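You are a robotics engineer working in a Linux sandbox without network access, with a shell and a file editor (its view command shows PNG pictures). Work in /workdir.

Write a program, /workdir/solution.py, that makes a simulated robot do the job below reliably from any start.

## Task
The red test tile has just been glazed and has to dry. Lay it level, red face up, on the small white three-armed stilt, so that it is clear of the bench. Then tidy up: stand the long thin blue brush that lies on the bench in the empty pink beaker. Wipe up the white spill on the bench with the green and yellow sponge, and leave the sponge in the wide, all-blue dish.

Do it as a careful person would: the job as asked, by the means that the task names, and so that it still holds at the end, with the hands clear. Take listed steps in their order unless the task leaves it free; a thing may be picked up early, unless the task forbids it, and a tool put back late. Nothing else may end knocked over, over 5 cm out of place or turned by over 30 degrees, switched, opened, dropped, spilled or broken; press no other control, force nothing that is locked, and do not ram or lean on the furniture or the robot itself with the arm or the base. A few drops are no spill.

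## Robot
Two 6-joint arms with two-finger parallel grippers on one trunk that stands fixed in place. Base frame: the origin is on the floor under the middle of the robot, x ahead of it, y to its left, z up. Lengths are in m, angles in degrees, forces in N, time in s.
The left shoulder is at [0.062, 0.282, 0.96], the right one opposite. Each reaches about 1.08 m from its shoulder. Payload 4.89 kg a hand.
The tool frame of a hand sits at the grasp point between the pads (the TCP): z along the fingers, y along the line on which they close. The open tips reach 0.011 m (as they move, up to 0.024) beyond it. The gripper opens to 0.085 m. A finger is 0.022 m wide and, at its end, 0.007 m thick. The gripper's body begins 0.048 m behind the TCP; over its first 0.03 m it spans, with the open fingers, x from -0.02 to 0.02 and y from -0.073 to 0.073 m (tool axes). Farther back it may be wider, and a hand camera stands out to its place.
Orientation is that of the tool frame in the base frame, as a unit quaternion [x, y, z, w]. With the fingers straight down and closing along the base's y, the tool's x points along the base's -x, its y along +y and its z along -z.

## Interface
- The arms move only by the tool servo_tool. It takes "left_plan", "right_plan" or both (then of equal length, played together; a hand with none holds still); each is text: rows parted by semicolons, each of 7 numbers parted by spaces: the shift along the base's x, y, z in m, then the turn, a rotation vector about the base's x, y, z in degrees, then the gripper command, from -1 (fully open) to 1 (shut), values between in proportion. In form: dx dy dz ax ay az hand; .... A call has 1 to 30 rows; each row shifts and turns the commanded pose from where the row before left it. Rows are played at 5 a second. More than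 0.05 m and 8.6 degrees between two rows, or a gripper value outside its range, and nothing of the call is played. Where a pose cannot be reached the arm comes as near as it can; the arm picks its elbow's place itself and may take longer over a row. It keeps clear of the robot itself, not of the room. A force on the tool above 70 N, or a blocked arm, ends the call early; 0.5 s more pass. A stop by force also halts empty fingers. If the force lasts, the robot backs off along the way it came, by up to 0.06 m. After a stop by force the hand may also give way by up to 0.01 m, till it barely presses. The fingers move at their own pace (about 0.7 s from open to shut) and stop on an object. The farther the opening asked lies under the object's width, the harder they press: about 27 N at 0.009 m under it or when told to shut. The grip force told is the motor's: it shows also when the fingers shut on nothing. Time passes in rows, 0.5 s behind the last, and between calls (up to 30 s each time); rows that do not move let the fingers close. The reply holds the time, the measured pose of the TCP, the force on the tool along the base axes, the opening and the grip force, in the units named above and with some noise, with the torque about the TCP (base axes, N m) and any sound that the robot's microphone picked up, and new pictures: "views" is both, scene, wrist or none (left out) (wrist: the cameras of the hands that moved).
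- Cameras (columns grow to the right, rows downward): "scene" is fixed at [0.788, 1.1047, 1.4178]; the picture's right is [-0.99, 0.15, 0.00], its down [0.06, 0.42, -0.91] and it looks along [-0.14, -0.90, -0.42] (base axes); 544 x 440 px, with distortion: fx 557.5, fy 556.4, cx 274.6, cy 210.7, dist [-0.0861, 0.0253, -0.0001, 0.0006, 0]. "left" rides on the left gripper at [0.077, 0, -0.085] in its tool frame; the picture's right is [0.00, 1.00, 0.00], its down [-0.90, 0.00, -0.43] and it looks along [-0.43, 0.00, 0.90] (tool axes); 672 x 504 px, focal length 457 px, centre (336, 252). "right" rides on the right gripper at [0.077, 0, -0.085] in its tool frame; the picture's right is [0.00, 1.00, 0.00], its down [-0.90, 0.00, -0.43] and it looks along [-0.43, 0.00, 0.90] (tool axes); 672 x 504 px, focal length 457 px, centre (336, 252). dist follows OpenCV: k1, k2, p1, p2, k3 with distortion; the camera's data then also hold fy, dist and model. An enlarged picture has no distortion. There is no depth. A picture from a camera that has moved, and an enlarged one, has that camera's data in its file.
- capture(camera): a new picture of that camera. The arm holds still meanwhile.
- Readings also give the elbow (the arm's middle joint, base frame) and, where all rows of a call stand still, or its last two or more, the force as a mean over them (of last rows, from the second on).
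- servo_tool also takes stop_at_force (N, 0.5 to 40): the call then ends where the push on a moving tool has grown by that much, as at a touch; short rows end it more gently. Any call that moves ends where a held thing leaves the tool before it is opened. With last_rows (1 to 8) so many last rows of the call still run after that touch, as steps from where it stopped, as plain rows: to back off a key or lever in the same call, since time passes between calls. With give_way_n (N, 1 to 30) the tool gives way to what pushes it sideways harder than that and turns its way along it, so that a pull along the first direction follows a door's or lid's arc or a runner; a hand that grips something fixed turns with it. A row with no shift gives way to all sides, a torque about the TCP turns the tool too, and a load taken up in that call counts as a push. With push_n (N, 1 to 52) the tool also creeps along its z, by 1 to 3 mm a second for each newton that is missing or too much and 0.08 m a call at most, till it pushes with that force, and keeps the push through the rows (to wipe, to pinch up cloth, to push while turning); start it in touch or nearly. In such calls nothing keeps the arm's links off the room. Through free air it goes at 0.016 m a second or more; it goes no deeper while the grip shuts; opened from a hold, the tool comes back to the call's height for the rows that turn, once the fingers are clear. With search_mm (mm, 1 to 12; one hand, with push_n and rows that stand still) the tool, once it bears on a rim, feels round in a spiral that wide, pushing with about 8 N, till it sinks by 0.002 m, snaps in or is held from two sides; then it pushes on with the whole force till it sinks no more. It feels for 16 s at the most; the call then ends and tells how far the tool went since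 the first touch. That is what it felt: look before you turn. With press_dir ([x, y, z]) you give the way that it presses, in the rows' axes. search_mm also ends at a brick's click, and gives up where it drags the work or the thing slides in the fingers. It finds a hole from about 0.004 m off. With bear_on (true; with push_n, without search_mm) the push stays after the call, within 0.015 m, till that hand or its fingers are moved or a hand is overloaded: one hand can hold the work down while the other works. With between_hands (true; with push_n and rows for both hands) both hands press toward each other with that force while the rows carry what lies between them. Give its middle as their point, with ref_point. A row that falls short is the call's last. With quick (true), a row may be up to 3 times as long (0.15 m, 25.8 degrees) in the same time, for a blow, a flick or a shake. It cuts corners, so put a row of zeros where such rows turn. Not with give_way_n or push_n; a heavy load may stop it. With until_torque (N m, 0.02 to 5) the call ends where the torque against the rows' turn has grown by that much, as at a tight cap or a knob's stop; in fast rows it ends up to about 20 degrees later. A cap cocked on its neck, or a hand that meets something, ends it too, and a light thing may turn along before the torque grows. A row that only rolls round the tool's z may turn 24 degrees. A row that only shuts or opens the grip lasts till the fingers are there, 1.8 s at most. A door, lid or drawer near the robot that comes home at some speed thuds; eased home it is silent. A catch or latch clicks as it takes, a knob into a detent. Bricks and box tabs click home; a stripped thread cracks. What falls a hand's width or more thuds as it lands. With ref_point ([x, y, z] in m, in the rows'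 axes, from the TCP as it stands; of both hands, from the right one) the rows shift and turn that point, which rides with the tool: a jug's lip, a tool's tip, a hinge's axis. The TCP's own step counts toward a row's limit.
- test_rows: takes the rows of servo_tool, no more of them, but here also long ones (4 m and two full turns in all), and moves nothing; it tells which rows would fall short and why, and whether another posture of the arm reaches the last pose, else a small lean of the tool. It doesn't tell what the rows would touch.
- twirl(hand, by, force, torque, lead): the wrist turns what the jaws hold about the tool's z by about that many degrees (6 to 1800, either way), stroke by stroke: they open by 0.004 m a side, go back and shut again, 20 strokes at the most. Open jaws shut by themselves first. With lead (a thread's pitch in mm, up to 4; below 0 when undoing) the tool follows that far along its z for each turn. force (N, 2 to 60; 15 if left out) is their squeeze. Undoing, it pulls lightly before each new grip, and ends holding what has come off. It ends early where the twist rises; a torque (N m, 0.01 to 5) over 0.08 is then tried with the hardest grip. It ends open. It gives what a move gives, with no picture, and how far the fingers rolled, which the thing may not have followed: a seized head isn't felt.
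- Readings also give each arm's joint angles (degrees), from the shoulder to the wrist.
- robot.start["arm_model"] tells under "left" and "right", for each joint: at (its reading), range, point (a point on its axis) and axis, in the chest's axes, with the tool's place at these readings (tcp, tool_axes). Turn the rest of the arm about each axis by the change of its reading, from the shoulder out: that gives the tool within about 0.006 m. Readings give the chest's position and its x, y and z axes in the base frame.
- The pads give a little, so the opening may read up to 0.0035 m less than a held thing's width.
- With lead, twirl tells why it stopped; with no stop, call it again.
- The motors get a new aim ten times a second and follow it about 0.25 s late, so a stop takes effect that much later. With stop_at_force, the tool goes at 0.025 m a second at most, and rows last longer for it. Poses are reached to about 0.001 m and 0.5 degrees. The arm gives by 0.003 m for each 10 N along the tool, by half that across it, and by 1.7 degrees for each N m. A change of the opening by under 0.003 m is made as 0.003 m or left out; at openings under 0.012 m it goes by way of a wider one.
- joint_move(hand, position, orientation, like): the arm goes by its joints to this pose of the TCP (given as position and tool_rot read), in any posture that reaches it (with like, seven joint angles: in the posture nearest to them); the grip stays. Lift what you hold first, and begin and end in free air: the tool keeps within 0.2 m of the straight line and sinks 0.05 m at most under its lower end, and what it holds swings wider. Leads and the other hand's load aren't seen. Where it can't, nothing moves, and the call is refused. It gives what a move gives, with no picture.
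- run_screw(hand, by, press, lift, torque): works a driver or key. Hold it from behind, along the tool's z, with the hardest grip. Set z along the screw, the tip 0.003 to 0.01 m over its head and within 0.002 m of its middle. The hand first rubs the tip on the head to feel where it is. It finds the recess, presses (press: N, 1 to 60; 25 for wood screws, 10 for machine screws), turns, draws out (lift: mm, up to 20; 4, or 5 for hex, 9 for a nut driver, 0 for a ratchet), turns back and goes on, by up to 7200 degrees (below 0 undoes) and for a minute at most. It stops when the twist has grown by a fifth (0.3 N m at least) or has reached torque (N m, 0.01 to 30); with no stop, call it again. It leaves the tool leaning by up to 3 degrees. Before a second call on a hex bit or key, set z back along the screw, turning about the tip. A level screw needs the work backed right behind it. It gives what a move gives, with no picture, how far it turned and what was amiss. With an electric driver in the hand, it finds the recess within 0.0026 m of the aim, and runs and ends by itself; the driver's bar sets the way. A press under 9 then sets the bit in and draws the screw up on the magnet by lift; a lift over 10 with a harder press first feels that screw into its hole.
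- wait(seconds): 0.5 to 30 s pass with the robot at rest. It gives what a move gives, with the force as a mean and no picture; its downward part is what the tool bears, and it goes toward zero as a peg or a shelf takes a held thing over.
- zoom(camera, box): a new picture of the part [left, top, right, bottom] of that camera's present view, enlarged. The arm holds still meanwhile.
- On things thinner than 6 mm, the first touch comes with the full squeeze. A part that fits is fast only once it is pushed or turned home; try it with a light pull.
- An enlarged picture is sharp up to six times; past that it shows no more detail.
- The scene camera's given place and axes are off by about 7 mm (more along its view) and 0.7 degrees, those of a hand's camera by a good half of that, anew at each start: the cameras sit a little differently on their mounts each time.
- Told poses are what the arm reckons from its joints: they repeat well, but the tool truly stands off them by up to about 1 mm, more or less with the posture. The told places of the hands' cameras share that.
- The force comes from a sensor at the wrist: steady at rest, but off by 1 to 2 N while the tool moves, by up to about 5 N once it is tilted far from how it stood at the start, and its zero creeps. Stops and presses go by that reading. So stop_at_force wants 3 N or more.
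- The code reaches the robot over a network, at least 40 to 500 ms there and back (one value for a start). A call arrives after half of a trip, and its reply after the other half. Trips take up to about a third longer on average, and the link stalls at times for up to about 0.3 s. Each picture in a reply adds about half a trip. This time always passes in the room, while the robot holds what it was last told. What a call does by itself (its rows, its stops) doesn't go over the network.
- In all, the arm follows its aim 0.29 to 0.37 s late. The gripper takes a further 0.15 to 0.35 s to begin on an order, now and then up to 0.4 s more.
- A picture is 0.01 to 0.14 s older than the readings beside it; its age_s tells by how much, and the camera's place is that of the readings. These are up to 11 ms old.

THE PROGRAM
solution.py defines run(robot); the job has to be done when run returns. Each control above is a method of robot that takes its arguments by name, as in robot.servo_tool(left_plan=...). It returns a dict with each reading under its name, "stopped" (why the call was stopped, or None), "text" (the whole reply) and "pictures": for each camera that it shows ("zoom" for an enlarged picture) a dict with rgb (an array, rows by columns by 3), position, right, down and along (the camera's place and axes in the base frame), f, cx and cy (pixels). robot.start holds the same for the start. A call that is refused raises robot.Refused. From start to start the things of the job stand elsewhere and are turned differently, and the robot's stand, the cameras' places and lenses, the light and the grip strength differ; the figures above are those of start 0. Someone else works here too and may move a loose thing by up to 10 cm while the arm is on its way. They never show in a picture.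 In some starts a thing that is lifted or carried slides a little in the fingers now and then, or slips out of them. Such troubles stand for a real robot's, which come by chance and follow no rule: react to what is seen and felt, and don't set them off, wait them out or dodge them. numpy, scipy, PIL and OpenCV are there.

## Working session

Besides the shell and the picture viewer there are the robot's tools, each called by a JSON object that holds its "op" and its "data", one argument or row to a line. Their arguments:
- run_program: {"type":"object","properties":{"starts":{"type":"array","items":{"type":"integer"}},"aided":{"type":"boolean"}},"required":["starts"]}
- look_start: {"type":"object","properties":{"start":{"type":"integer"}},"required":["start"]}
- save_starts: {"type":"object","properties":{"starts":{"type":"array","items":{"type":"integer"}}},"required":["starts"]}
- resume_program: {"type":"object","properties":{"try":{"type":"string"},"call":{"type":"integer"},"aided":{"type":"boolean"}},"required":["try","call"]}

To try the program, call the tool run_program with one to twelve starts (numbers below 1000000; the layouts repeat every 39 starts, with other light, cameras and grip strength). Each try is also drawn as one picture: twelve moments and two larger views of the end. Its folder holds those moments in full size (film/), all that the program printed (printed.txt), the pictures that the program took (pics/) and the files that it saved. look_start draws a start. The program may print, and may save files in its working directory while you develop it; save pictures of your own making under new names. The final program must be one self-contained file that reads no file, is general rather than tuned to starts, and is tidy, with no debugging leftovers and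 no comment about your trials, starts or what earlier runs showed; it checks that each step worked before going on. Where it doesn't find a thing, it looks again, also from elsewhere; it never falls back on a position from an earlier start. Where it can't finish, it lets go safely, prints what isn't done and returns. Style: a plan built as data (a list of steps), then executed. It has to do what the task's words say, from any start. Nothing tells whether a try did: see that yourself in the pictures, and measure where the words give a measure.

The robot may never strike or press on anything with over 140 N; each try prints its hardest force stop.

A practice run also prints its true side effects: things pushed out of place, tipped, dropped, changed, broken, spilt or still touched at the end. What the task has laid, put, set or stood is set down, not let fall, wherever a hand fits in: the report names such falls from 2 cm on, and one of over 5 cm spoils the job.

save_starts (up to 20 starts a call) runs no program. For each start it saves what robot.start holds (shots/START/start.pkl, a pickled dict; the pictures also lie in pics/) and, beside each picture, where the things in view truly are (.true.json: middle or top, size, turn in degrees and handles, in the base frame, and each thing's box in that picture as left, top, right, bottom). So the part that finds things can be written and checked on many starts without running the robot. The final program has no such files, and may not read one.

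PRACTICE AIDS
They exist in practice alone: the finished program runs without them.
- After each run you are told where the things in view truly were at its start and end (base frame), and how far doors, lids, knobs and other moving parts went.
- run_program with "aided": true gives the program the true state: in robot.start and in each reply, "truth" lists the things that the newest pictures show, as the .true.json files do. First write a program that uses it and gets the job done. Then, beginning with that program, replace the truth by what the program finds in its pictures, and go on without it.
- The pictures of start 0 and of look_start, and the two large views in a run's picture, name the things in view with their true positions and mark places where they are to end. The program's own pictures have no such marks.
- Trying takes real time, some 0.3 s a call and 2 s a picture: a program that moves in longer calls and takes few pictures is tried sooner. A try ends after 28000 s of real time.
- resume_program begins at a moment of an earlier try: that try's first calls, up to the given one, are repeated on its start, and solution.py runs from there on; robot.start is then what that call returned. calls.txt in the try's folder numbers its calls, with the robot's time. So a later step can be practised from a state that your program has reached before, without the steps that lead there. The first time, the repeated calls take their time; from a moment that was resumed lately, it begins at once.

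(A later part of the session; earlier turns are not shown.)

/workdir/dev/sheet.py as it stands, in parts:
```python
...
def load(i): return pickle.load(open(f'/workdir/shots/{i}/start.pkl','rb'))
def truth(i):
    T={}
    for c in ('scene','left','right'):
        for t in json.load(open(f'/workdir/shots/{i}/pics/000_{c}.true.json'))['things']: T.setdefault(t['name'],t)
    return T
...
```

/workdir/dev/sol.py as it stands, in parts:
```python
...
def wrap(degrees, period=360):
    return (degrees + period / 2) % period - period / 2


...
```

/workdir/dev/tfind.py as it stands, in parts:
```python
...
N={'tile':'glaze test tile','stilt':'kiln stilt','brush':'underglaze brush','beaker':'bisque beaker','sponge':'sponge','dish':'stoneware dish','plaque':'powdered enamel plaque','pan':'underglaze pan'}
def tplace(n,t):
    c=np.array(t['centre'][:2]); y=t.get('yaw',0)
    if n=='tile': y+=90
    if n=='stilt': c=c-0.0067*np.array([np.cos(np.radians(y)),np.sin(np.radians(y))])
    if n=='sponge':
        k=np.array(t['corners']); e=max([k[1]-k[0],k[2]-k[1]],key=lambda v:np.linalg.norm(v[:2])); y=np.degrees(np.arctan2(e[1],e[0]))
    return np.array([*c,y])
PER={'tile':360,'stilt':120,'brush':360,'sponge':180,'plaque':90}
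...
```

```bash
cd /workdir; ls; ls dev dev/parts runs; cat dev/parts/00_head.py dev/parts/10_geom.py
```

```text
dev
pics
runs
shots
solution.py
start0
view
dev:
base.py
build.sh
fing.py
m2.py
mont.py
parts
sheet.py
sol.py
tab.py
tcal.py
tex.py
tfind.py
tri.py
vis0.py

dev/parts:
00_head.py
10_geom.py
20_vision.py

runs:
002_start1
004_start28
005_start11
006_start0
006_start11
006_start12
006_start19
006_start2
006_start25
006_start27
006_start28
006_start37
006_start38
006_start4
006_start7
"""Tile onto the stilt, brush into the beaker, spill wiped up, sponge into the dish.

Everything is found in the pictures of the hand cameras. Moves are planned against a
model of the arms and of the bench machines, and contacts are made by touch.
Lengths are in m and angles in degrees. A hand pose is (x, y, z, yaw, pitch, roll); a
place on the bench is (x, y, yaw).
"""
import itertools
from dataclasses import dataclass, field

import cv2
import numpy as np
from scipy import ndimage
from scipy.spatial.transform import Rotation

BENCH = 0.88
OPEN = 0.085
CAMERA_AT = np.array([0.077, 0.0, -0.085])
UP = np.array([0.0, 0.0, 1.0])

TILE = (0.070, 0.050, 0.009)
SPONGE = (0.090, 0.060, 0.032)
STILT_HEIGHT = 0.008
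BRUSH_LENGTH, BRUSH_RADIUS = 0.200, 0.0035
BEAKER_RADIUS, BEAKER_HEIGHT = 0.0435, 0.104
DISH_RADIUS, DISH_HEIGHT = 0.072, 0.030


class Trouble(Exception):
    """A step did not go as planned and has to be taken up again."""


# ---------------------------------------------------------------- geometry

def turn(axis, degrees):
    """Rotation matrices about a base axis (0, 1 or 2)."""
    angle = np.radians(np.asarray(degrees, float))
    i, j = (axis + 1) % 3, (axis + 2) % 3
    matrix = np.zeros(angle.shape + (3, 3))
    matrix[..., axis, axis] = 1
    matrix[..., i, i] = matrix[..., j, j] = np.cos(angle)
    matrix[..., j, i] = np.sin(angle)
    matrix[..., i, j] = -np.sin(angle)
    return matrix


def axes_of(pose):
    """Tool axes as columns. All angles zero: fingers down, camera on the robot's side.

    A positive pitch swings the fingers away from the camera's side; roll leans them about
    the level line that yaw points along.
    """
    pose = np.asarray(pose, float)
    return turn(2, pose[..., 3]) @ turn(0, pose[..., 5]) @ turn(1, 180 - pose[..., 4])


def to_base(pose, points):
    """Points given in the tool frame, in the base frame, for one pose or many."""
    pose = np.asarray(pose, float)
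    return points @ np.swapaxes(axes_of(pose), -1, -2) + pose[..., None, :3]


def on_bench(place, points):
    """Points given in a thing's own frame, in the base frame, for one place or many."""
    place = np.asarray(place, float)
    origin = np.concatenate([place[..., :2], np.full(place.shape[:-1] + (1,), BENCH)], -1)
    return points @ np.swapaxes(turn(2, place[..., 2]), -1, -2) + origin[..., None, :]


def shifted(pose, shift):
    moved = np.array(pose, float)
    moved[..., :3] += shift
    return moved


def wrap(degrees, period=360):
    return (degrees + period / 2) % period - period / 2


def grid(*values):
    """All combinations of the given values, one to a row."""
    return np.stack(np.meshgrid(*values, indexing="ij"), -1).reshape(-1, len(values)).astype(float)


def line(start, end, count):
    return np.linspace(np.asarray(start, float), np.asarray(end, float), count)


def apart(a, b):
    return np.linalg.norm(np.asarray(a)[..., :2] - np.asarray(b)[..., :2], axis=-1)


def climb(score, start, step, rounds=6):
    """Pattern search for the best score near start; score takes many rows at once."""
    best, step = np.array(start, float), np.array(step, float)
    moves = grid(*[(0, -1, 1) if size else (0,) for size in step])
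    for _ in range(rounds):
        for _ in range(8):
            scores = score(best + moves * step)
            pick = int(np.argmax(scores))
            best = best + moves[pick] * step
            if pick == 0:
                break
        step = step / 2
    return best, float(scores[pick])


# ---------------------------------------------------------------- the hand's shape

def tip_reach(opening):
    """How far the fingertips reach beyond the TCP."""
    return float(np.interp(opening, (0.022, 0.035, 0.046, 0.0595, 0.072, 0.085),
                           (0.0242, 0.023, 0.0215, 0.019, 0.0153, 0.011)))


def tip_corners(opening):
    half = opening / 2
    return grid((-0.011, 0.011), (-half - 0.007, -half, half, half + 0.007), (tip_reach(opening),))


def balls(start, end, radius, count):
    return np.column_stack([line(start, end, count), np.full(count, radius)])


def finger_balls(opening):
    """Balls (x, y, z, radius) that fill the two fingers, in the tool frame."""
    half, tip, share = opening / 2, tip_reach(opening), opening / OPEN
    elbow = (half + 0.020, tip - 0.048)
    knuckle = (0.051 + 0.011 * share ** 0.5, -0.060 - 0.026 * share)
    parts = []
    for side in (-1, 1):
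        for x in (-0.006, 0.006):
            parts.append(balls((x, side * (half + 0.004), tip - 0.005),
                               (x, side * (half + 0.006), tip - 0.033), 0.0055, 4))
            parts.append(balls((x, side * elbow[0], elbow[1]),
                               (x, side * knuckle[0], knuckle[1]), 0.013, 4))
        parts.append(balls((0, side * (half + 0.006), tip - 0.052), (0, side * 0.02, -0.075), 0.018, 3))
    return np.vstack(parts)


BODY_BALLS = np.vstack([
    balls((0, -0.012, -0.072), (0, 0.012, -0.072), 0.024, 2),
    balls((0, 0, -0.120), (0, 0, -0.272), 0.041, 7),
    balls((0.079, 0, -0.100), (0.079, 0, -0.100), 0.021, 1),
    balls((0.045, 0, -0.118), (0.062, 0, -0.110), 0.012, 2),
    balls((-0.044, -0.01, -0.094), (-0.044, 0.01, -0.094), 0.018, 2),
])
```

```bash
cd /workdir; cat dev/parts/20_vision.py; cat dev/build.sh dev/sheet.py dev/mont.py dev/tcal.py dev/tfind.py
```

```text
# ---------------------------------------------------------------- seeing

WOOD = np.array([0.80, 0.66, 0.45], np.float32)


def ramp(value, low, high):
    return np.clip((value - low) / (high - low), 0, 1)


COLOURS = {
    "red": lambda r, g, b: ramp((r - np.maximum(g, b)) / r, 0.25, 0.65),
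    "blue": lambda r, g, b: ramp((b - r) / (b + r + 0.05), 0.02, 0.34),
    "cool": lambda r, g, b: ramp((b - r) / (b + r + 0.05), -0.22, 0.12),
    "green": lambda r, g, b: ramp((g - np.maximum(r, b)) / (g + 0.03), -0.08, 0.20),
    "yellow": lambda r, g, b: ramp(1 - b / g, 0.40, 0.65) * ramp(g / r, 0.6, 0.75),
    "white": lambda r, g, b: ramp(b / r, 0.62, 0.86) * ramp(b, 0.35, 0.55),
    "pink": lambda r, g, b: (ramp((r - g) / (np.abs(r - b) + 0.03), 0.36, 0.54)
                             * ramp(g / r, 0.3, 0.45) * ramp(b / r, 0.95, 0.8)),
    "light": lambda r, g, b: np.log(g + b) / 0.22,
}


class View:
    """One picture of a hand camera, with colours taken relative to the bench's wood."""

    def __init__(self, picture, pose, opening, mount_error):
        self.pose = pose
        self.eye = picture["position"] + axes_of(pose) @ mount_error
        self.axes = np.column_stack([picture[key] for key in ("right", "down", "along")])
        self.focal, self.centre = picture["f"], np.array([picture["cx"], picture["cy"]]) - 0.5
        rgb = cv2.GaussianBlur(picture["rgb"].astype(np.float32) / 255, (0, 0), 0.6) + 0.01
        self.hidden = np.zeros(rgb.shape[:2], np.uint8)
        fingers = finger_balls(opening)
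        points = to_base(pose, fingers[:, :3])
        depths = (points - self.eye) @ self.axes[:, 2]
        for pixel, radius in zip(self.project(points), fingers[:, 3] * self.focal / depths):
            cv2.circle(self.hidden, tuple(int(v) for v in pixel), int(radius * 1.1) + 2, 1, -1)
        r, g, b = np.moveaxis(rgb, -1, 0)
        woody = (r > 0.3) & (g > 0.7 * r) & (g < 1.02 * r) & (b > 0.35 * r) & (b < 0.9 * g)
        woody &= np.abs(self.cast(np.stack(np.indices(r.shape)[::-1], -1), BENCH) - self.eye).max(-1) < 0.8
        self.rgb = rgb * WOOD / (np.median(rgb[woody], 0) if woody.mean() > 0.05 else WOOD)
        self.maps = {}

    def project(self, points):
        local = (points - self.eye) @ self.axes
        return self.centre + self.focal * local[..., :2] / np.maximum(local[..., 2:], 1e-3)

    def cast(self, pixels, height):
        """Where the rays through these pixels meet a level plane."""
        rays = (pixels - self.centre) / self.focal @ self.axes[:, :2].T + self.axes[:, 2]
        return self.eye + rays * (height - self.eye[2]) / np.minimum(rays[..., 2:], -1e-3)

    def sample(self, colour, points):
        """How much of a colour shows at points (rows by columns by 3); NaN where unseen."""
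        if colour not in self.maps:
            amount = COLOURS[colour](*np.moveaxis(self.rgb, -1, 0))
            self.maps[colour] = np.where(self.hidden, np.nan, amount).astype(np.float32)
        pixels = np.clip(self.project(points), -10, 10000).astype(np.float32)
        return cv2.remap(self.maps[colour], pixels, None, cv2.INTER_LINEAR, borderValue=np.nan)

    def plan_view(self, colour, area, height, cell):
        """A colour seen from above over area (x0, x1, y0, y1): the cells' points and amounts."""
        x, y = np.meshgrid(np.arange(area[0], area[1], cell), np.arange(area[2], area[3], cell))
        points = np.dstack([x, y, np.full(x.shape, BENCH + height)])
        return points, self.sample(colour, points)

    def match(self, probes, locate):
        """How well probes fit, from -1 to 1; locate takes their points to the base frame."""
        total = 0
        for probe in probes:
            more, less = locate(probe.more), locate(probe.less)
            if probe.skirt:
                facing = np.sum((less - more) * (self.eye - more), -1, keepdims=True) > 0
                more, less = (points - facing * probe.skirt * UP for points in (more, less))
            contrast = self.sample(probe.colour, more) - self.sample(probe.colour, less)
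            total = total + probe.weight * np.nan_to_num(np.clip(contrast, -1, 1)).mean(-1)
        return total / sum(probe.weight for probe in probes)


@dataclass
class Probe:
    """Pairs of points on a thing, one with more of a colour than the other.

    skirt is how far the colour runs down those sides that face the camera.
    """
    colour: str
    weight: float
    more: np.ndarray
    less: np.ndarray
    skirt: float = 0.0


def edge(colour, weight, points, outward, inside, outside=None, skirt=0.0):
    """A probe across an edge, with more of the colour inside than outside."""
    more = np.vstack([points - outward * depth for depth in inside])
    less = np.vstack([points + outward * depth for depth in outside or inside])
    return Probe(colour, weight, more, less, skirt)


def outline(corners, height, count, closed=True):
    """Points along an anticlockwise polygon, and the outward direction at each."""
    corners = np.column_stack([corners, np.full(len(corners), height)])
    sides = list(zip(corners, np.roll(corners, -1, 0)))[:None if closed else -1]
    points = np.vstack([line(a, b, count + 2)[1:-1] for a, b in sides])
    outward = np.repeat([np.cross(b - a, UP) / np.linalg.norm(b - a) for a, b in sides], count, 0)
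    return points, outward


def rectangle(x0, x1, half):
    return [(x1, half), (x0, half), (x0, -half), (x1, -half)]


def circle(radius, height, count=24):
    outward = turn(2, np.arange(count) * 360 / count)[:, :, 0]
    return outward * radius + UP * height, outward


def tile_probes():
    top = TILE[2]
    label = line((-0.022, -0.006, top), (-0.022, 0.006, top), 7)
    bare = outline(rectangle(-0.035, -0.010, 0.025), top, 5, closed=False)
    return [edge("red", 4, *outline(rectangle(-0.0105, 0.0345, 0.0243), top, 5), (0.0007, 0.002, 0.004)),
            edge("light", 1, *bare, (0.0015, 0.003)),
            Probe("light", 1, np.vstack([label + (0.007, 0, 0), label - (0.007, 0, 0)]), np.vstack([label, label]))]


def stilt_probes():
    arm = outline([(0.007, -0.0035), (0.030, -0.0035), (0.030, 0.0035), (0.007, 0.0035)],
                  STILT_HEIGHT, 3, closed=False)
    arms = [np.vstack([part @ turn(2, angle).T for angle in (0, 120, 240)]) for part in arm]
    return [edge("white", 1, *arms, (0.002, 0.0035), (0.003, 0.006)),
            edge("light", 1, *arms, (0.001, 0.002, 0.0035), (0.001, 0.002, 0.004))]


def brush_probes():
    """The blue handle runs from the -x end to the dark ferrule; the bristles are at +x."""
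    def across(colour, weight, start, end, count):
        axis = np.tile(line((start, 0, BRUSH_RADIUS), (end, 0, BRUSH_RADIUS), count), (2, 1))
        outward = np.repeat([(0, 1, 0), (0, -1, 0)], count, 0)
        return edge(colour, weight, axis, outward, (0, -0.001), (0.007, 0.005))

    ferrule = across("light", 1, 0.058, 0.076, 4)
    ends = np.array([(-0.1, 0, BRUSH_RADIUS), (0.053, 0, BRUSH_RADIUS)])
    return [across("cool", 3, -0.096, 0.049, 12), across("blue", 2, -0.07, 0.049, 8),
            edge("blue", 1, ends, np.array([(-1, 0, 0), (1, 0, 0)]), (0.001, 0.002, 0.004, 0.007, 0.012)),
            Probe("light", 1, ferrule.less, ferrule.more)]


def beaker_probes():
    rim = circle(BEAKER_RADIUS - 0.003, BEAKER_HEIGHT)
    return [edge("light", 3, *rim, (0.001, 0), (-0.004, -0.007)),
            edge("light", 1, *rim, (0,), (0.005,)),
            edge("pink", 2, *rim, (0.008, 0.025), (0.012, 0.025))]


def face_probes(colour, size, skirt=0.0):
    corners = rectangle(-size[0] / 2, size[0] / 2, size[1] / 2)
    return [edge(colour, 1, *outline(corners, size[2], 5), (0.001, 0.003, 0.007), skirt=skirt)]


def mirrored(*edges):
    """Points along edges (start, end, outward) and their mirror images in y, with directions."""
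    sides = [np.array([1, side, 1]) for side in (-1, 1)]
    return (np.vstack([line(start, end, 6) * side for side in sides for start, end, _ in edges]),
            np.repeat([outward * side for side in sides for _, _, outward in edges], 6, 0))


def extruder_probes():
    """The feet and the top plate of the blue stand, about the middle of its front edge."""
    feet = mirrored(((0.005, 0.081, 0.003), (0.08, 0.081, 0.003), (0, 1, 0)),
                    ((0, 0.056, 0.002), (0, 0.078, 0.002), (-1, 0, 0)),
                    ((0.003, 0.053, 0), (0.04, 0.053, 0), (0, -1, 0)))
    plate = mirrored(((0, 0.02, 0.107), (0, 0.045, 0.107), (0, 0, -1)),
                     ((0.03, 0.061, 0.118), (0.15, 0.061, 0.118), (0, 1, 0)))
    return [edge("cool", 2, *feet, (0.001, 0.003, 0.005), (0.001, 0.003, 0.008)),
            edge("blue", 1, *plate, (0.001, 0.003, 0.006))]


@dataclass
class Shape:
    """How a thing looks: a patch of colour to seed the search, and probes to confirm it."""
    probes: list
    colour: str
    height: float
    patch: float
    yaws: tuple = (0,)
    along: tuple = (-0.004, 0, 0.004)
    across: tuple = (-0.004, 0, 0.004)
    width: float = 0.25
    enough: float = 0.5


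WIDE = tuple(np.arange(-0.03, 0.031, 0.003))
SHAPES = {
    "tile": Shape(tile_probes(), "red", TILE[2], 0.018, range(0, 360, 10), (-0.016, -0.012, -0.008), enough=0.55),
    "stilt": Shape(stilt_probes(), "white", STILT_HEIGHT, 0.007, range(0, 120, 8), width=0.022, enough=0.6),
    "brush": Shape(brush_probes(), "cool", BRUSH_RADIUS, 0.002, range(0, 360, 2),
                   tuple(np.arange(-0.04, 0.091, 0.01)), (0,), width=0.016, enough=0.6),
    "beaker": Shape(beaker_probes(), "pink", BEAKER_HEIGHT, 0.025, along=WIDE, across=WIDE, enough=0.45),
    "sponge": Shape(face_probes("green", SPONGE, skirt=0.007), "green", SPONGE[2], 0.022,
                    range(0, 180, 10), WIDE[6:15:2], WIDE[6:15:2]),
    "dish": Shape([edge("blue", 1, *circle(DISH_RADIUS - 0.002, DISH_HEIGHT), (0.001, 0.003, 0.008))],
                  "blue", DISH_HEIGHT, 0.045, along=WIDE, across=WIDE, enough=0.4),
    "pan": Shape([edge("blue", 1, *circle(0.024, 0.02), (0.001, 0.003, 0.006))], "blue", 0.02, 0.016),
    "plaque": Shape(face_probes("cool", (0.058, 0.058, 0.004)), "cool", 0.004, 0.022, range(0, 90, 10)),
    "extruder": Shape(extruder_probes(), "blue", 0, 0.02, along=tuple(np.arange(-0.25, 0.02, 0.005)),
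                      across=tuple(np.arange(-0.12, 0.121, 0.005)), enough=0.35),
}


def find(shape, view, area, seeds=10):
    """The place in area (x0, x1, y0, y1) where a shape fits a view best, and its score."""
    cell = float(np.clip(shape.patch / 3, 0.0015, 0.005))
    points, amount = view.plan_view(shape.colour, area, shape.height, cell)
    amount = np.nan_to_num(amount)
    patch = shape.patch / cell
    amount = cv2.morphologyEx(amount, cv2.MORPH_TOPHAT, np.ones((int(shape.width / cell),) * 2, np.uint8))
    blobs = cv2.GaussianBlur(amount, (0, 0), patch) - cv2.GaussianBlur(amount, (0, 0), 2.5 * patch)
    peaks = (blobs == ndimage.maximum_filter(blobs, int(0.03 / cell))) & (blobs > 0.04)
    offsets = grid(shape.along, shape.across, shape.yaws)
    offsets[:, :2] = (turn(2, offsets[:, 2])[:, :2, :2] @ offsets[:, :2, None])[..., 0]

    def score(places):
        return view.match(shape.probes, lambda local: on_bench(places, local))

    best = None, 0.0
    for seed in points[peaks][np.argsort(-blobs[peaks])[:seeds]]:
        places = offsets + (seed[0], seed[1], 0)
        for start in places[np.argsort(-score(places))[:3]]:
            fit = climb(score, start, (0.003, 0.003, 3 if len(shape.yaws) > 1 else 0), rounds=4)
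            if fit[1] > best[1] and area[0] < fit[0][0] < area[1] and area[2] < fit[0][1] < area[3]:
                best = fit
    return best


def mount_error(pictures, pose):
    """How far a hand camera sits from its told place, from where its open fingers show."""
    bright = np.max([picture["rgb"].max(-1) for picture in pictures], 0).astype(np.float32)
    bright = np.log(cv2.GaussianBlur(bright, (0, 0), 1.0) + 20)
    picture, tool = pictures[-1], axes_of(pose)
    axes = tool.T @ np.column_stack([picture[key] for key in ("right", "down", "along")])
    eye = (picture["position"] - pose[:3]) @ tool
    half, tip = OPEN / 2, tip_reach(OPEN)
    fingers = mirrored(((0.011, half + 0.002, tip), (0.011, half + 0.006, tip), (0, 0, 1)),
                       ((0.007, half, tip), (-0.007, half, tip), (0, -1, 0)),
                       ((-0.011, half, tip - 0.004), (-0.011, half, tip - 0.02), (0, -1, 0)))
    outline_probe = edge("light", 1, *fingers, (0.0002, 0.0005, 0.001))

    def score(errors):
        def level(points):
            local = (points - eye - errors[:, None]) @ axes
            pixels = (picture["cx"] - 0.5, picture["cy"] - 0.5) + picture["f"] * local[..., :2] / local[..., 2:]
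            return cv2.remap(bright, pixels.astype(np.float32), None, cv2.INTER_LINEAR)
        return np.clip(level(outline_probe.less) - level(outline_probe.more), -0.6, 0.6).mean(-1)

    errors = grid(*[np.arange(-0.011, 0.0111, 0.001)] * 3)
    error, fit = climb(score, errors[np.argmax(score(errors))], [0.0005] * 3, rounds=3)
    return error if fit > 0.3 else np.zeros(3)


cd /workdir; cat dev/parts/*.py > dev/sol.py
import pickle,numpy as np,cv2,json,glob
def load(i): return pickle.load(open(f'/workdir/shots/{i}/start.pkl','rb'))
def truth(i):
    T={}
    for c in ('scene','left','right'):
        for t in json.load(open(f'/workdir/shots/{i}/pics/000_{c}.true.json'))['things']: T.setdefault(t['name'],t)
    return T
if __name__=='__main__':
  for g in range(0,39,12):
    ims=[]
    for i in range(g,g+12):
        im=load(i)['pictures']['scene']['rgb'].copy() if i<39 else np.zeros((440,544,3),np.uint8)
        im=cv2.resize(im,(544,440))
        cv2.putText(im,str(i),(5,25),0,0.9,(255,0,255),2); ims.append(im)
    S=np.vstack([np.hstack(ims[r*4:r*4+4]) for r in range(3)])
    cv2.imwrite(f'view/scenes{g}.png',S[...,::-1])
  for i in range(39):
    s=load(i);T=truth(i);p=s['pictures']['scene']
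    print(i,'cam',p['position'],p['rgb'].shape,p['f'],'chest',s['chest position'],'L',s['left_position'],'R',s['right_position'], s['pictures']['left']['f'])
    for n,t in T.items(): print('    ',n,t['centre'],t.get('size'),t.get('yaw'),t.get('foot_top_z'),t.get('top_z',''))
import sys,pickle,numpy as np,cv2
def mont(ims,cols,out,scale=1):
    h=max(i.shape[0] for i in ims);w=max(i.shape[1] for i in ims)
    rows=-(-len(ims)//cols); S=np.zeros((rows*h,cols*w,3),np.uint8)
    for k,i in enumerate(ims): S[k//cols*h:k//cols*h+i.shape[0],k%cols*w:k%cols*w+i.shape[1]]=i
    if scale!=1: S=cv2.resize(S,None,fx=scale,fy=scale,interpolation=cv2.INTER_AREA if scale<1 else cv2.INTER_CUBIC)
    cv2.imwrite(out,S[...,::-1])
def lab(im,t):
    im=np.ascontiguousarray(im).copy(); cv2.putText(im,str(t),(5,20),0,0.6,(255,0,255),2); return im
from sol import *
import sol
from sheet import load
def pose_of(r,h):
    R=Rotation.from_quat(r[h+'_tool_rot']).as_matrix()
    return np.array([*r[h+'_position'],*np.degrees([np.arctan2(-R[0,1],R[1,1]),np.arctan2(-R[2,0],-R[2,2]),np.arcsin(R[2,1])])])
if __name__=='__main__':
  E=[]
  for i in range(39):
    s=load(i)
    for h in ('left','right'):
        p=pose_of(s,h); assert abs(axes_of(p)-Rotation.from_quat(s[h+'_tool_rot']).as_matrix()).max()<1e-6
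        E.append(mount_error([s['pictures'][h]],p))
  E=np.array(E)*1000; print((E==0).all(1).sum(),E.mean(0),E.std(0),abs(E).max(0))
def pose_pic(p):
    from base import CAM_AX
    R=np.column_stack([p['right'],p['down'],p['along']])@CAM_AX.T
    return np.array([*(p['position']-R@[0.0768,0,-0.0848]),*np.degrees([np.arctan2(-R[0,1],R[1,1]),np.arctan2(-R[2,0],-R[2,2]),np.arcsin(R[2,1])])])
from sol import *
from tcal import pose_of,pose_pic
from sheet import truth
import pickle,sys,time
N={'tile':'glaze test tile','stilt':'kiln stilt','brush':'underglaze brush','beaker':'bisque beaker','sponge':'sponge','dish':'stoneware dish','plaque':'powdered enamel plaque','pan':'underglaze pan'}
def tplace(n,t):
    c=np.array(t['centre'][:2]); y=t.get('yaw',0)
    if n=='tile': y+=90
    if n=='stilt': c=c-0.0067*np.array([np.cos(np.radians(y)),np.sin(np.radians(y))])
    if n=='sponge':
        k=np.array(t['corners']); e=max([k[1]-k[0],k[2]-k[1]],key=lambda v:np.linalg.norm(v[:2])); y=np.degrees(np.arctan2(e[1],e[0]))
    return np.array([*c,y])
PER={'tile':360,'stilt':120,'brush':360,'sponge':180,'plaque':90}
if __name__=='__main__':
 for s in (0,2,4,7,11,12,19,25,27,28,37,38):
    S=pickle.load(open(f'../runs/006_start{s}/shots.pkl','rb')); T=truth(s)
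    err={h:mount_error([p for c,p,r in S if c==h],pose_pic([p for c,p,r in S if c==h][-1])) for h in ('left','right')}
    V=[View(p,pose_pic(p),OPEN,err[c]) for c,p,r in S]
    t0=time.time()
    e,sc=find(SHAPES['extruder'],V[1],(.5,1.3,-.4,.1),4); out=f'{s:2d} ex {np.round(e[:2]-(.69,-.18),3)} {sc:.2f}|'
    area=(e[0]-.40,e[0]+.22,e[1]-.42,e[1]+.75)
    for n in N:
        if N[n] not in T: continue
        F=[find(SHAPES[n],v,area) for v in V]; t=tplace(n,T[N[n]])
        good=[f for f in F if f[0] is not None and apart(f[0],t)<.025]; bad=[f[1] for f in F if f[0] is not None and apart(f[0],t)>=.025]
        if good:
            p,sc=max(good,key=lambda f:f[1]); out+=f' {n[:3]} {sc:.2f}/{max(bad+[0]):.2f} {1000*(p[0]-t[0]):.0f},{1000*(p[1]-t[1]):.0f}'+(f',{wrap(p[2]-t[2],PER[n]):.0f}' if n in PER else '')+'|'
        else: out+=f' {n[:3]} -/{max(bad+[0]):.2f}|'
    print(out,'%.0fs'%(time.time()-t0))
```

```bash
cd /workdir; cat dev/base.py; cat solution.py | tail -30; python3 - <<'E'
import sys; sys.path.insert(0,'dev')
from sheet import *
import json
T=truth(28)
for n,t in T.items(): print(n,json.dumps(t))
s=load(28); print([k for k in s]); print(s['text'][:1500] if 'text' in s else '')
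E
```

```text
import numpy as np, pickle
from scipy.spatial.transform import Rotation as Rot, Slerp
CAM_AT=np.array([0.077,0,-0.085])
a=np.radians(25.4)
CAM_AX=np.array([[0,1,0],[-np.cos(a),0,-np.sin(a)],[-np.sin(a),0,np.cos(a)]]).T
def unit(v): v=np.asarray(v,float); return v/np.linalg.norm(v)
def look(eye,target,down=(1,0,0.3)):
    al=unit(np.subtract(target,eye)); r=unit(np.cross(down,al)); d=np.cross(al,r)
    R=np.column_stack([r,d,al])@CAM_AX.T
    return np.asarray(eye)-R@CAM_AT,R
class B:
    def __init__(s,robot): s.r=robot; s.last=robot.start; s.g={'left':-1,'right':-1}; s.shots=[]
    def pose(s,h): return np.array(s.last[h+'_position']),Rot.from_quat(s.last[h+'_tool_rot']).as_matrix()
    def go(s,h,p,R,g=None,step=0.04,ang=7,**k):
        if g is not None: s.g[h]=g
        p0,R0=s.pose(h); w=np.degrees(Rot.from_matrix(R@R0.T).as_rotvec()); d=np.asarray(p)-p0
        n=int(max(1,np.ceil(np.linalg.norm(d)/step),np.ceil(np.linalg.norm(w)/ang)))
        row=' '.join('%.5f'%v for v in [*(d/n),*(w/n),s.g[h]])
        while n>0:
            s.last=s.r.servo_tool(**{h+'_plan':';'.join([row]*min(n,30))},**k); n-=30
            if s.last['stopped']: print('stopped',s.last['stopped']); break
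        return s.last
    def cap(s,c):
        r=s.r.capture(camera=c); p=r['pictures'][c]; s.shots.append((c,p,{k:v for k,v in r.items() if k!='pictures'})); return p
    def save(s): pickle.dump(s.shots,open('shots.pkl','wb'))
CAM_AX=np.array([[0,1,0],[-np.cos(a),0,-np.sin(a)],[-np.sin(a),0,np.cos(a)]]).T
def unit(v): v=np.asarray(v,float); return v/np.linalg.norm(v)
def look(eye,target,down=(1,0,0.3)):
    al=unit(np.subtract(target,eye)); r=unit(np.cross(down,al)); d=np.cross(al,r)
    R=np.column_stack([r,d,al])@CAM_AX.T
    return np.asarray(eye)-R@CAM_AT,R
class B:
    def __init__(s,robot): s.r=robot; s.last=robot.start; s.g={'left':-1,'right':-1}; s.shots=[]
    def pose(s,h): return np.array(s.last[h+'_position']),Rot.from_quat(s.last[h+'_tool_rot']).as_matrix()
    def go(s,h,p,R,g=None,step=0.04,ang=7,**k):
        if g is not None: s.g[h]=g
        p0,R0=s.pose(h); w=np.degrees(Rot.from_matrix(R@R0.T).as_rotvec()); d=np.asarray(p)-p0
        n=int(max(1,np.ceil(np.linalg.norm(d)/step),np.ceil(np.linalg.norm(w)/ang)))
        row=' '.join('%.5f'%v for v in [*(d/n),*(w/n),s.g[h]])
        while n>0:
            s.last=s.r.servo_tool(**{h+'_plan':';'.join([row]*min(n,30))},**k); n-=30
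            if s.last['stopped']: print('stopped',s.last['stopped']); break
        return s.last
    def cap(s,c):
        r=s.r.capture(camera=c); p=r['pictures'][c]; s.shots.append((c,p,{k:v for k,v in r.items() if k!='pictures'})); return p
    def save(s): pickle.dump(s.shots,open('shots.pkl','wb'))
def yawR(y,tilt=0):
    return Rot.from_euler('z',y,degrees=True).as_matrix()@Rot.from_euler('y',-tilt,degrees=True).as_matrix()@np.diag([-1.,1,-1])
def run(robot):
    b=B(robot)
    b.go('left',(.5,.42,1.24),yawR(0,0)); b.cap('left')
    b.go('right',(.5,-.1,1.22),yawR(0,15)); b.cap('right')
    b.go('right',(.5,-.36,1.24),yawR(0,0)); b.cap('right')
    b.go('left',(.5,.12,1.24),yawR(0,0)); b.cap('left')
    b.save()
glaze test tile {"name": "glaze test tile", "centre": [0.415, -0.012, 0.884], "size": [0.05, 0.07, 0.009], "yaw": -159.0, "tilt": 0, "foot_top_z": [0.88, 0.889], "box": [333, 255, 364, 273]}
kiln stilt {"name": "kiln stilt", "centre": [0.344, 0.071, 0.884], "size": [0.045, 0.052, 0.008], "yaw": 77.0, "tilt": 0, "foot_top_z": [0.88, 0.888], "box": [337, 276, 362, 289]}
underglaze brush {"name": "underglaze brush", "centre": [0.548, 0.124, 0.884], "size": [0.2, 0.007, 0.007], "yaw": 69.0, "tilt": 0, "foot_top_z": [0.88, 0.887], "box": [231, 255, 309, 267]}
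bisque beaker {"name": "bisque beaker", "centre": [0.452, 0.448, 0.932], "size": [0.087, 0.087, 0.104], "yaw": 86.0, "tilt": 0, "foot_top_z": [0.88, 0.984], "box": [148, 266, 194, 332]}
sponge {"name": "sponge", "centre": [0.852, -0.023, 0.896], "corners": [[0.906, -0.026, 0.909], [0.875, 0.026, 0.88], [0.798, -0.02, 0.884], [0.829, -0.072, 0.909]], "top_z": 0.912, "box": [230, 200, 263, 219]}
stoneware dish {"name": "stoneware dish", "centre": [0.62, -0.34, 0.895], "size": [0.144, 0.144, 0.03], "yaw": 5.0, "tilt": 0, "foot_top_z": [0.88, 0.91], "box": [352, 195, 399, 217]}
tile press lever {"name": "tile press lever", "centre": [0.743, 0.058, 1.233], "handles": [[0.722, 0.058, 1.309]], "moves": "turns", "axis": [0.0, -1.0, 0.0], "pivot": [0.79, 0.058, 1.06], "now": -0.0, "shut_open": [0.0, 70.0], "box": [232, 56, 256, 159]}
clay extruder ram {"name": "clay extruder ram", "centre": [0.76, -0.18, 1.156], "moves": "slides", "axis": [0.0, 0.0, -1.0], "now": -0.0, "shut_open": [0.0, 0.075], "box": [297, 125, 315, 142]}
powdered enamel plaque {"name": "powdered enamel plaque", "centre": [0.45, 0.18, 0.882], "size": [0.06, 0.06, 0.004], "yaw": -80.0, "tilt": 0, "foot_top_z": [0.88, 0.884], "box": [260, 274, 297, 292]}
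tile press ram {"name": "tile press ram", "centre": [0.765, 0.1, 1.009], "moves": "slides", "axis": [0.0, 0.0, -1.0], "now": -0.0, "shut_open": [0.0, 0.06], "box": [207, 138, 246, 206]}
underglaze pan {"name": "underglaze pan", "centre": [0.48, -0.38, 0.89], "size": [0.06, 0.06, 0.02], "yaw": -90.0, "tilt": 0, "foot_top_z": [0.88, 0.9]}
['stopped', 'text', 'clock', 'left_position', 'left_tool_rot', 'left_contact_force', 'left_wrist_torque', 'left_grip_width', 'left_finger_force', 'left_joint angles', 'left_elbow', 'right_position', 'right_tool_rot', 'right_contact_force', 'right_wrist_torque', 'right_grip_width', 'right_finger_force', 'right_joint angles', 'right_elbow', 'chest position', 'chest axes', 'pictures', 'arm_model']
clock: 0.0
left_position: [0.4422, 0.1709, 1.2172]
left_tool_rot: [0.0, 1.0, 0.0, 0.0]
left_contact_force: [0.0, 0.0, 0.0]
left_wrist_torque: [0.0, 0.0, 0.0]
left_grip_width: 0.0851
left_finger_force: 0.0
left_joint angles: [16.0, -6.5, 0.0, 85.2, 78.7, 90.0, 16.0]
left_elbow: [0.0121, 0.4269, 1.3821]
right_position: [0.4464, -0.1608, 1.2259]
right_tool_rot: [0.0, 1.0, 0.0, 0.001]
right_contact_force: [0.0, 0.0, 0.0]
right_wrist_torque: [0.0, 0.0, 0.0]
right_grip_width: 0.0851
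right_finger_force: 0.1
right_joint angles: [17.1, -5.1, 0.0, 82.6, 77.7, 90.0, 17.1]
right_elbow: [0.022, -0.424, 1.3831]
chest position: [0.0, -0.0, 0.9599]
chest axes: [[1.0, 0.0, 0.0], [0.0, 1.0, 0.0], [0.0, 0.0, 1.0]]
```

{"op": "look_start", "data": {
  "start": 28
}}

```text
clock: 0.0
left_position: [0.4422, 0.1709, 1.2172]
left_tool_rot: [0.0, 1.0, 0.0, 0.0]
left_contact_force: [0.0, 0.0, 0.0]
left_wrist_torque: [0.0, 0.0, 0.0]
left_grip_width: 0.0851
left_finger_force: 0.0
left_joint angles: [16.0, -6.5, 0.0, 85.2, 78.7, 90.0, 16.0]
left_elbow: [0.0121, 0.4269, 1.3821]
right_position: [0.4464, -0.1608, 1.2259]
right_tool_rot: [0.0, 1.0, 0.0, 0.001]
right_contact_force: [0.0, 0.0, 0.0]
right_wrist_torque: [0.0, 0.0, 0.0]
right_grip_width: 0.0851
right_finger_force: 0.1
right_joint angles: [17.1, -5.1, 0.0, 82.6, 77.7, 90.0, 17.1]
right_elbow: [0.022, -0.424, 1.3831]
chest position: [0.0, -0.0, 0.9599]
chest axes: [[1.0, 0.0, 0.0], [0.0, 1.0, 0.0], [0.0, 0.0, 1.0]]
pictures: runs/007_start28/pics/000_scene.png, runs/007_start28/pics/000_right.png, runs/007_start28/pics/000_left.png
```

View /workdir/runs/007_start28/pics/000_scene.png

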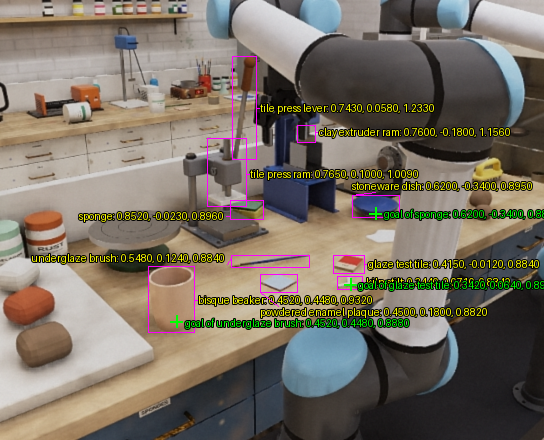

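```bash
cd /workdir/dev; python3 - <<'E'
from sheet import *
from tfind import *
# table of layouts in room frame
for i in range(39):
    T=truth(i)
    off=None
    if 'clay extruder ram' in T: off=np.array(T['clay extruder ram']['centre'][:2])-(0.76,-0.18)
    elif 'tile press ram' in T: off=np.array(T['tile press ram']['centre'][:2])-(0.765,0.1)
    s=f'{i:2d} off {off[0]:.2f},{off[1]:.2f}'
    for n in N:
        if N[n] in T:
            p=tplace(n,T[N[n]]); s+=f' {n[:3]} {p[0]-off[0]:.2f},{p[1]-off[1]:.2f}'+(f',{wrap(p[2],PER[n]):.0f}' if n in ('tile','brush','sponge') else '')
    print(s)
E
```

```text
Traceback (most recent call last):
  File "<stdin>", line 9, in <module>
TypeError: 'NoneType' object is not subscriptable
```

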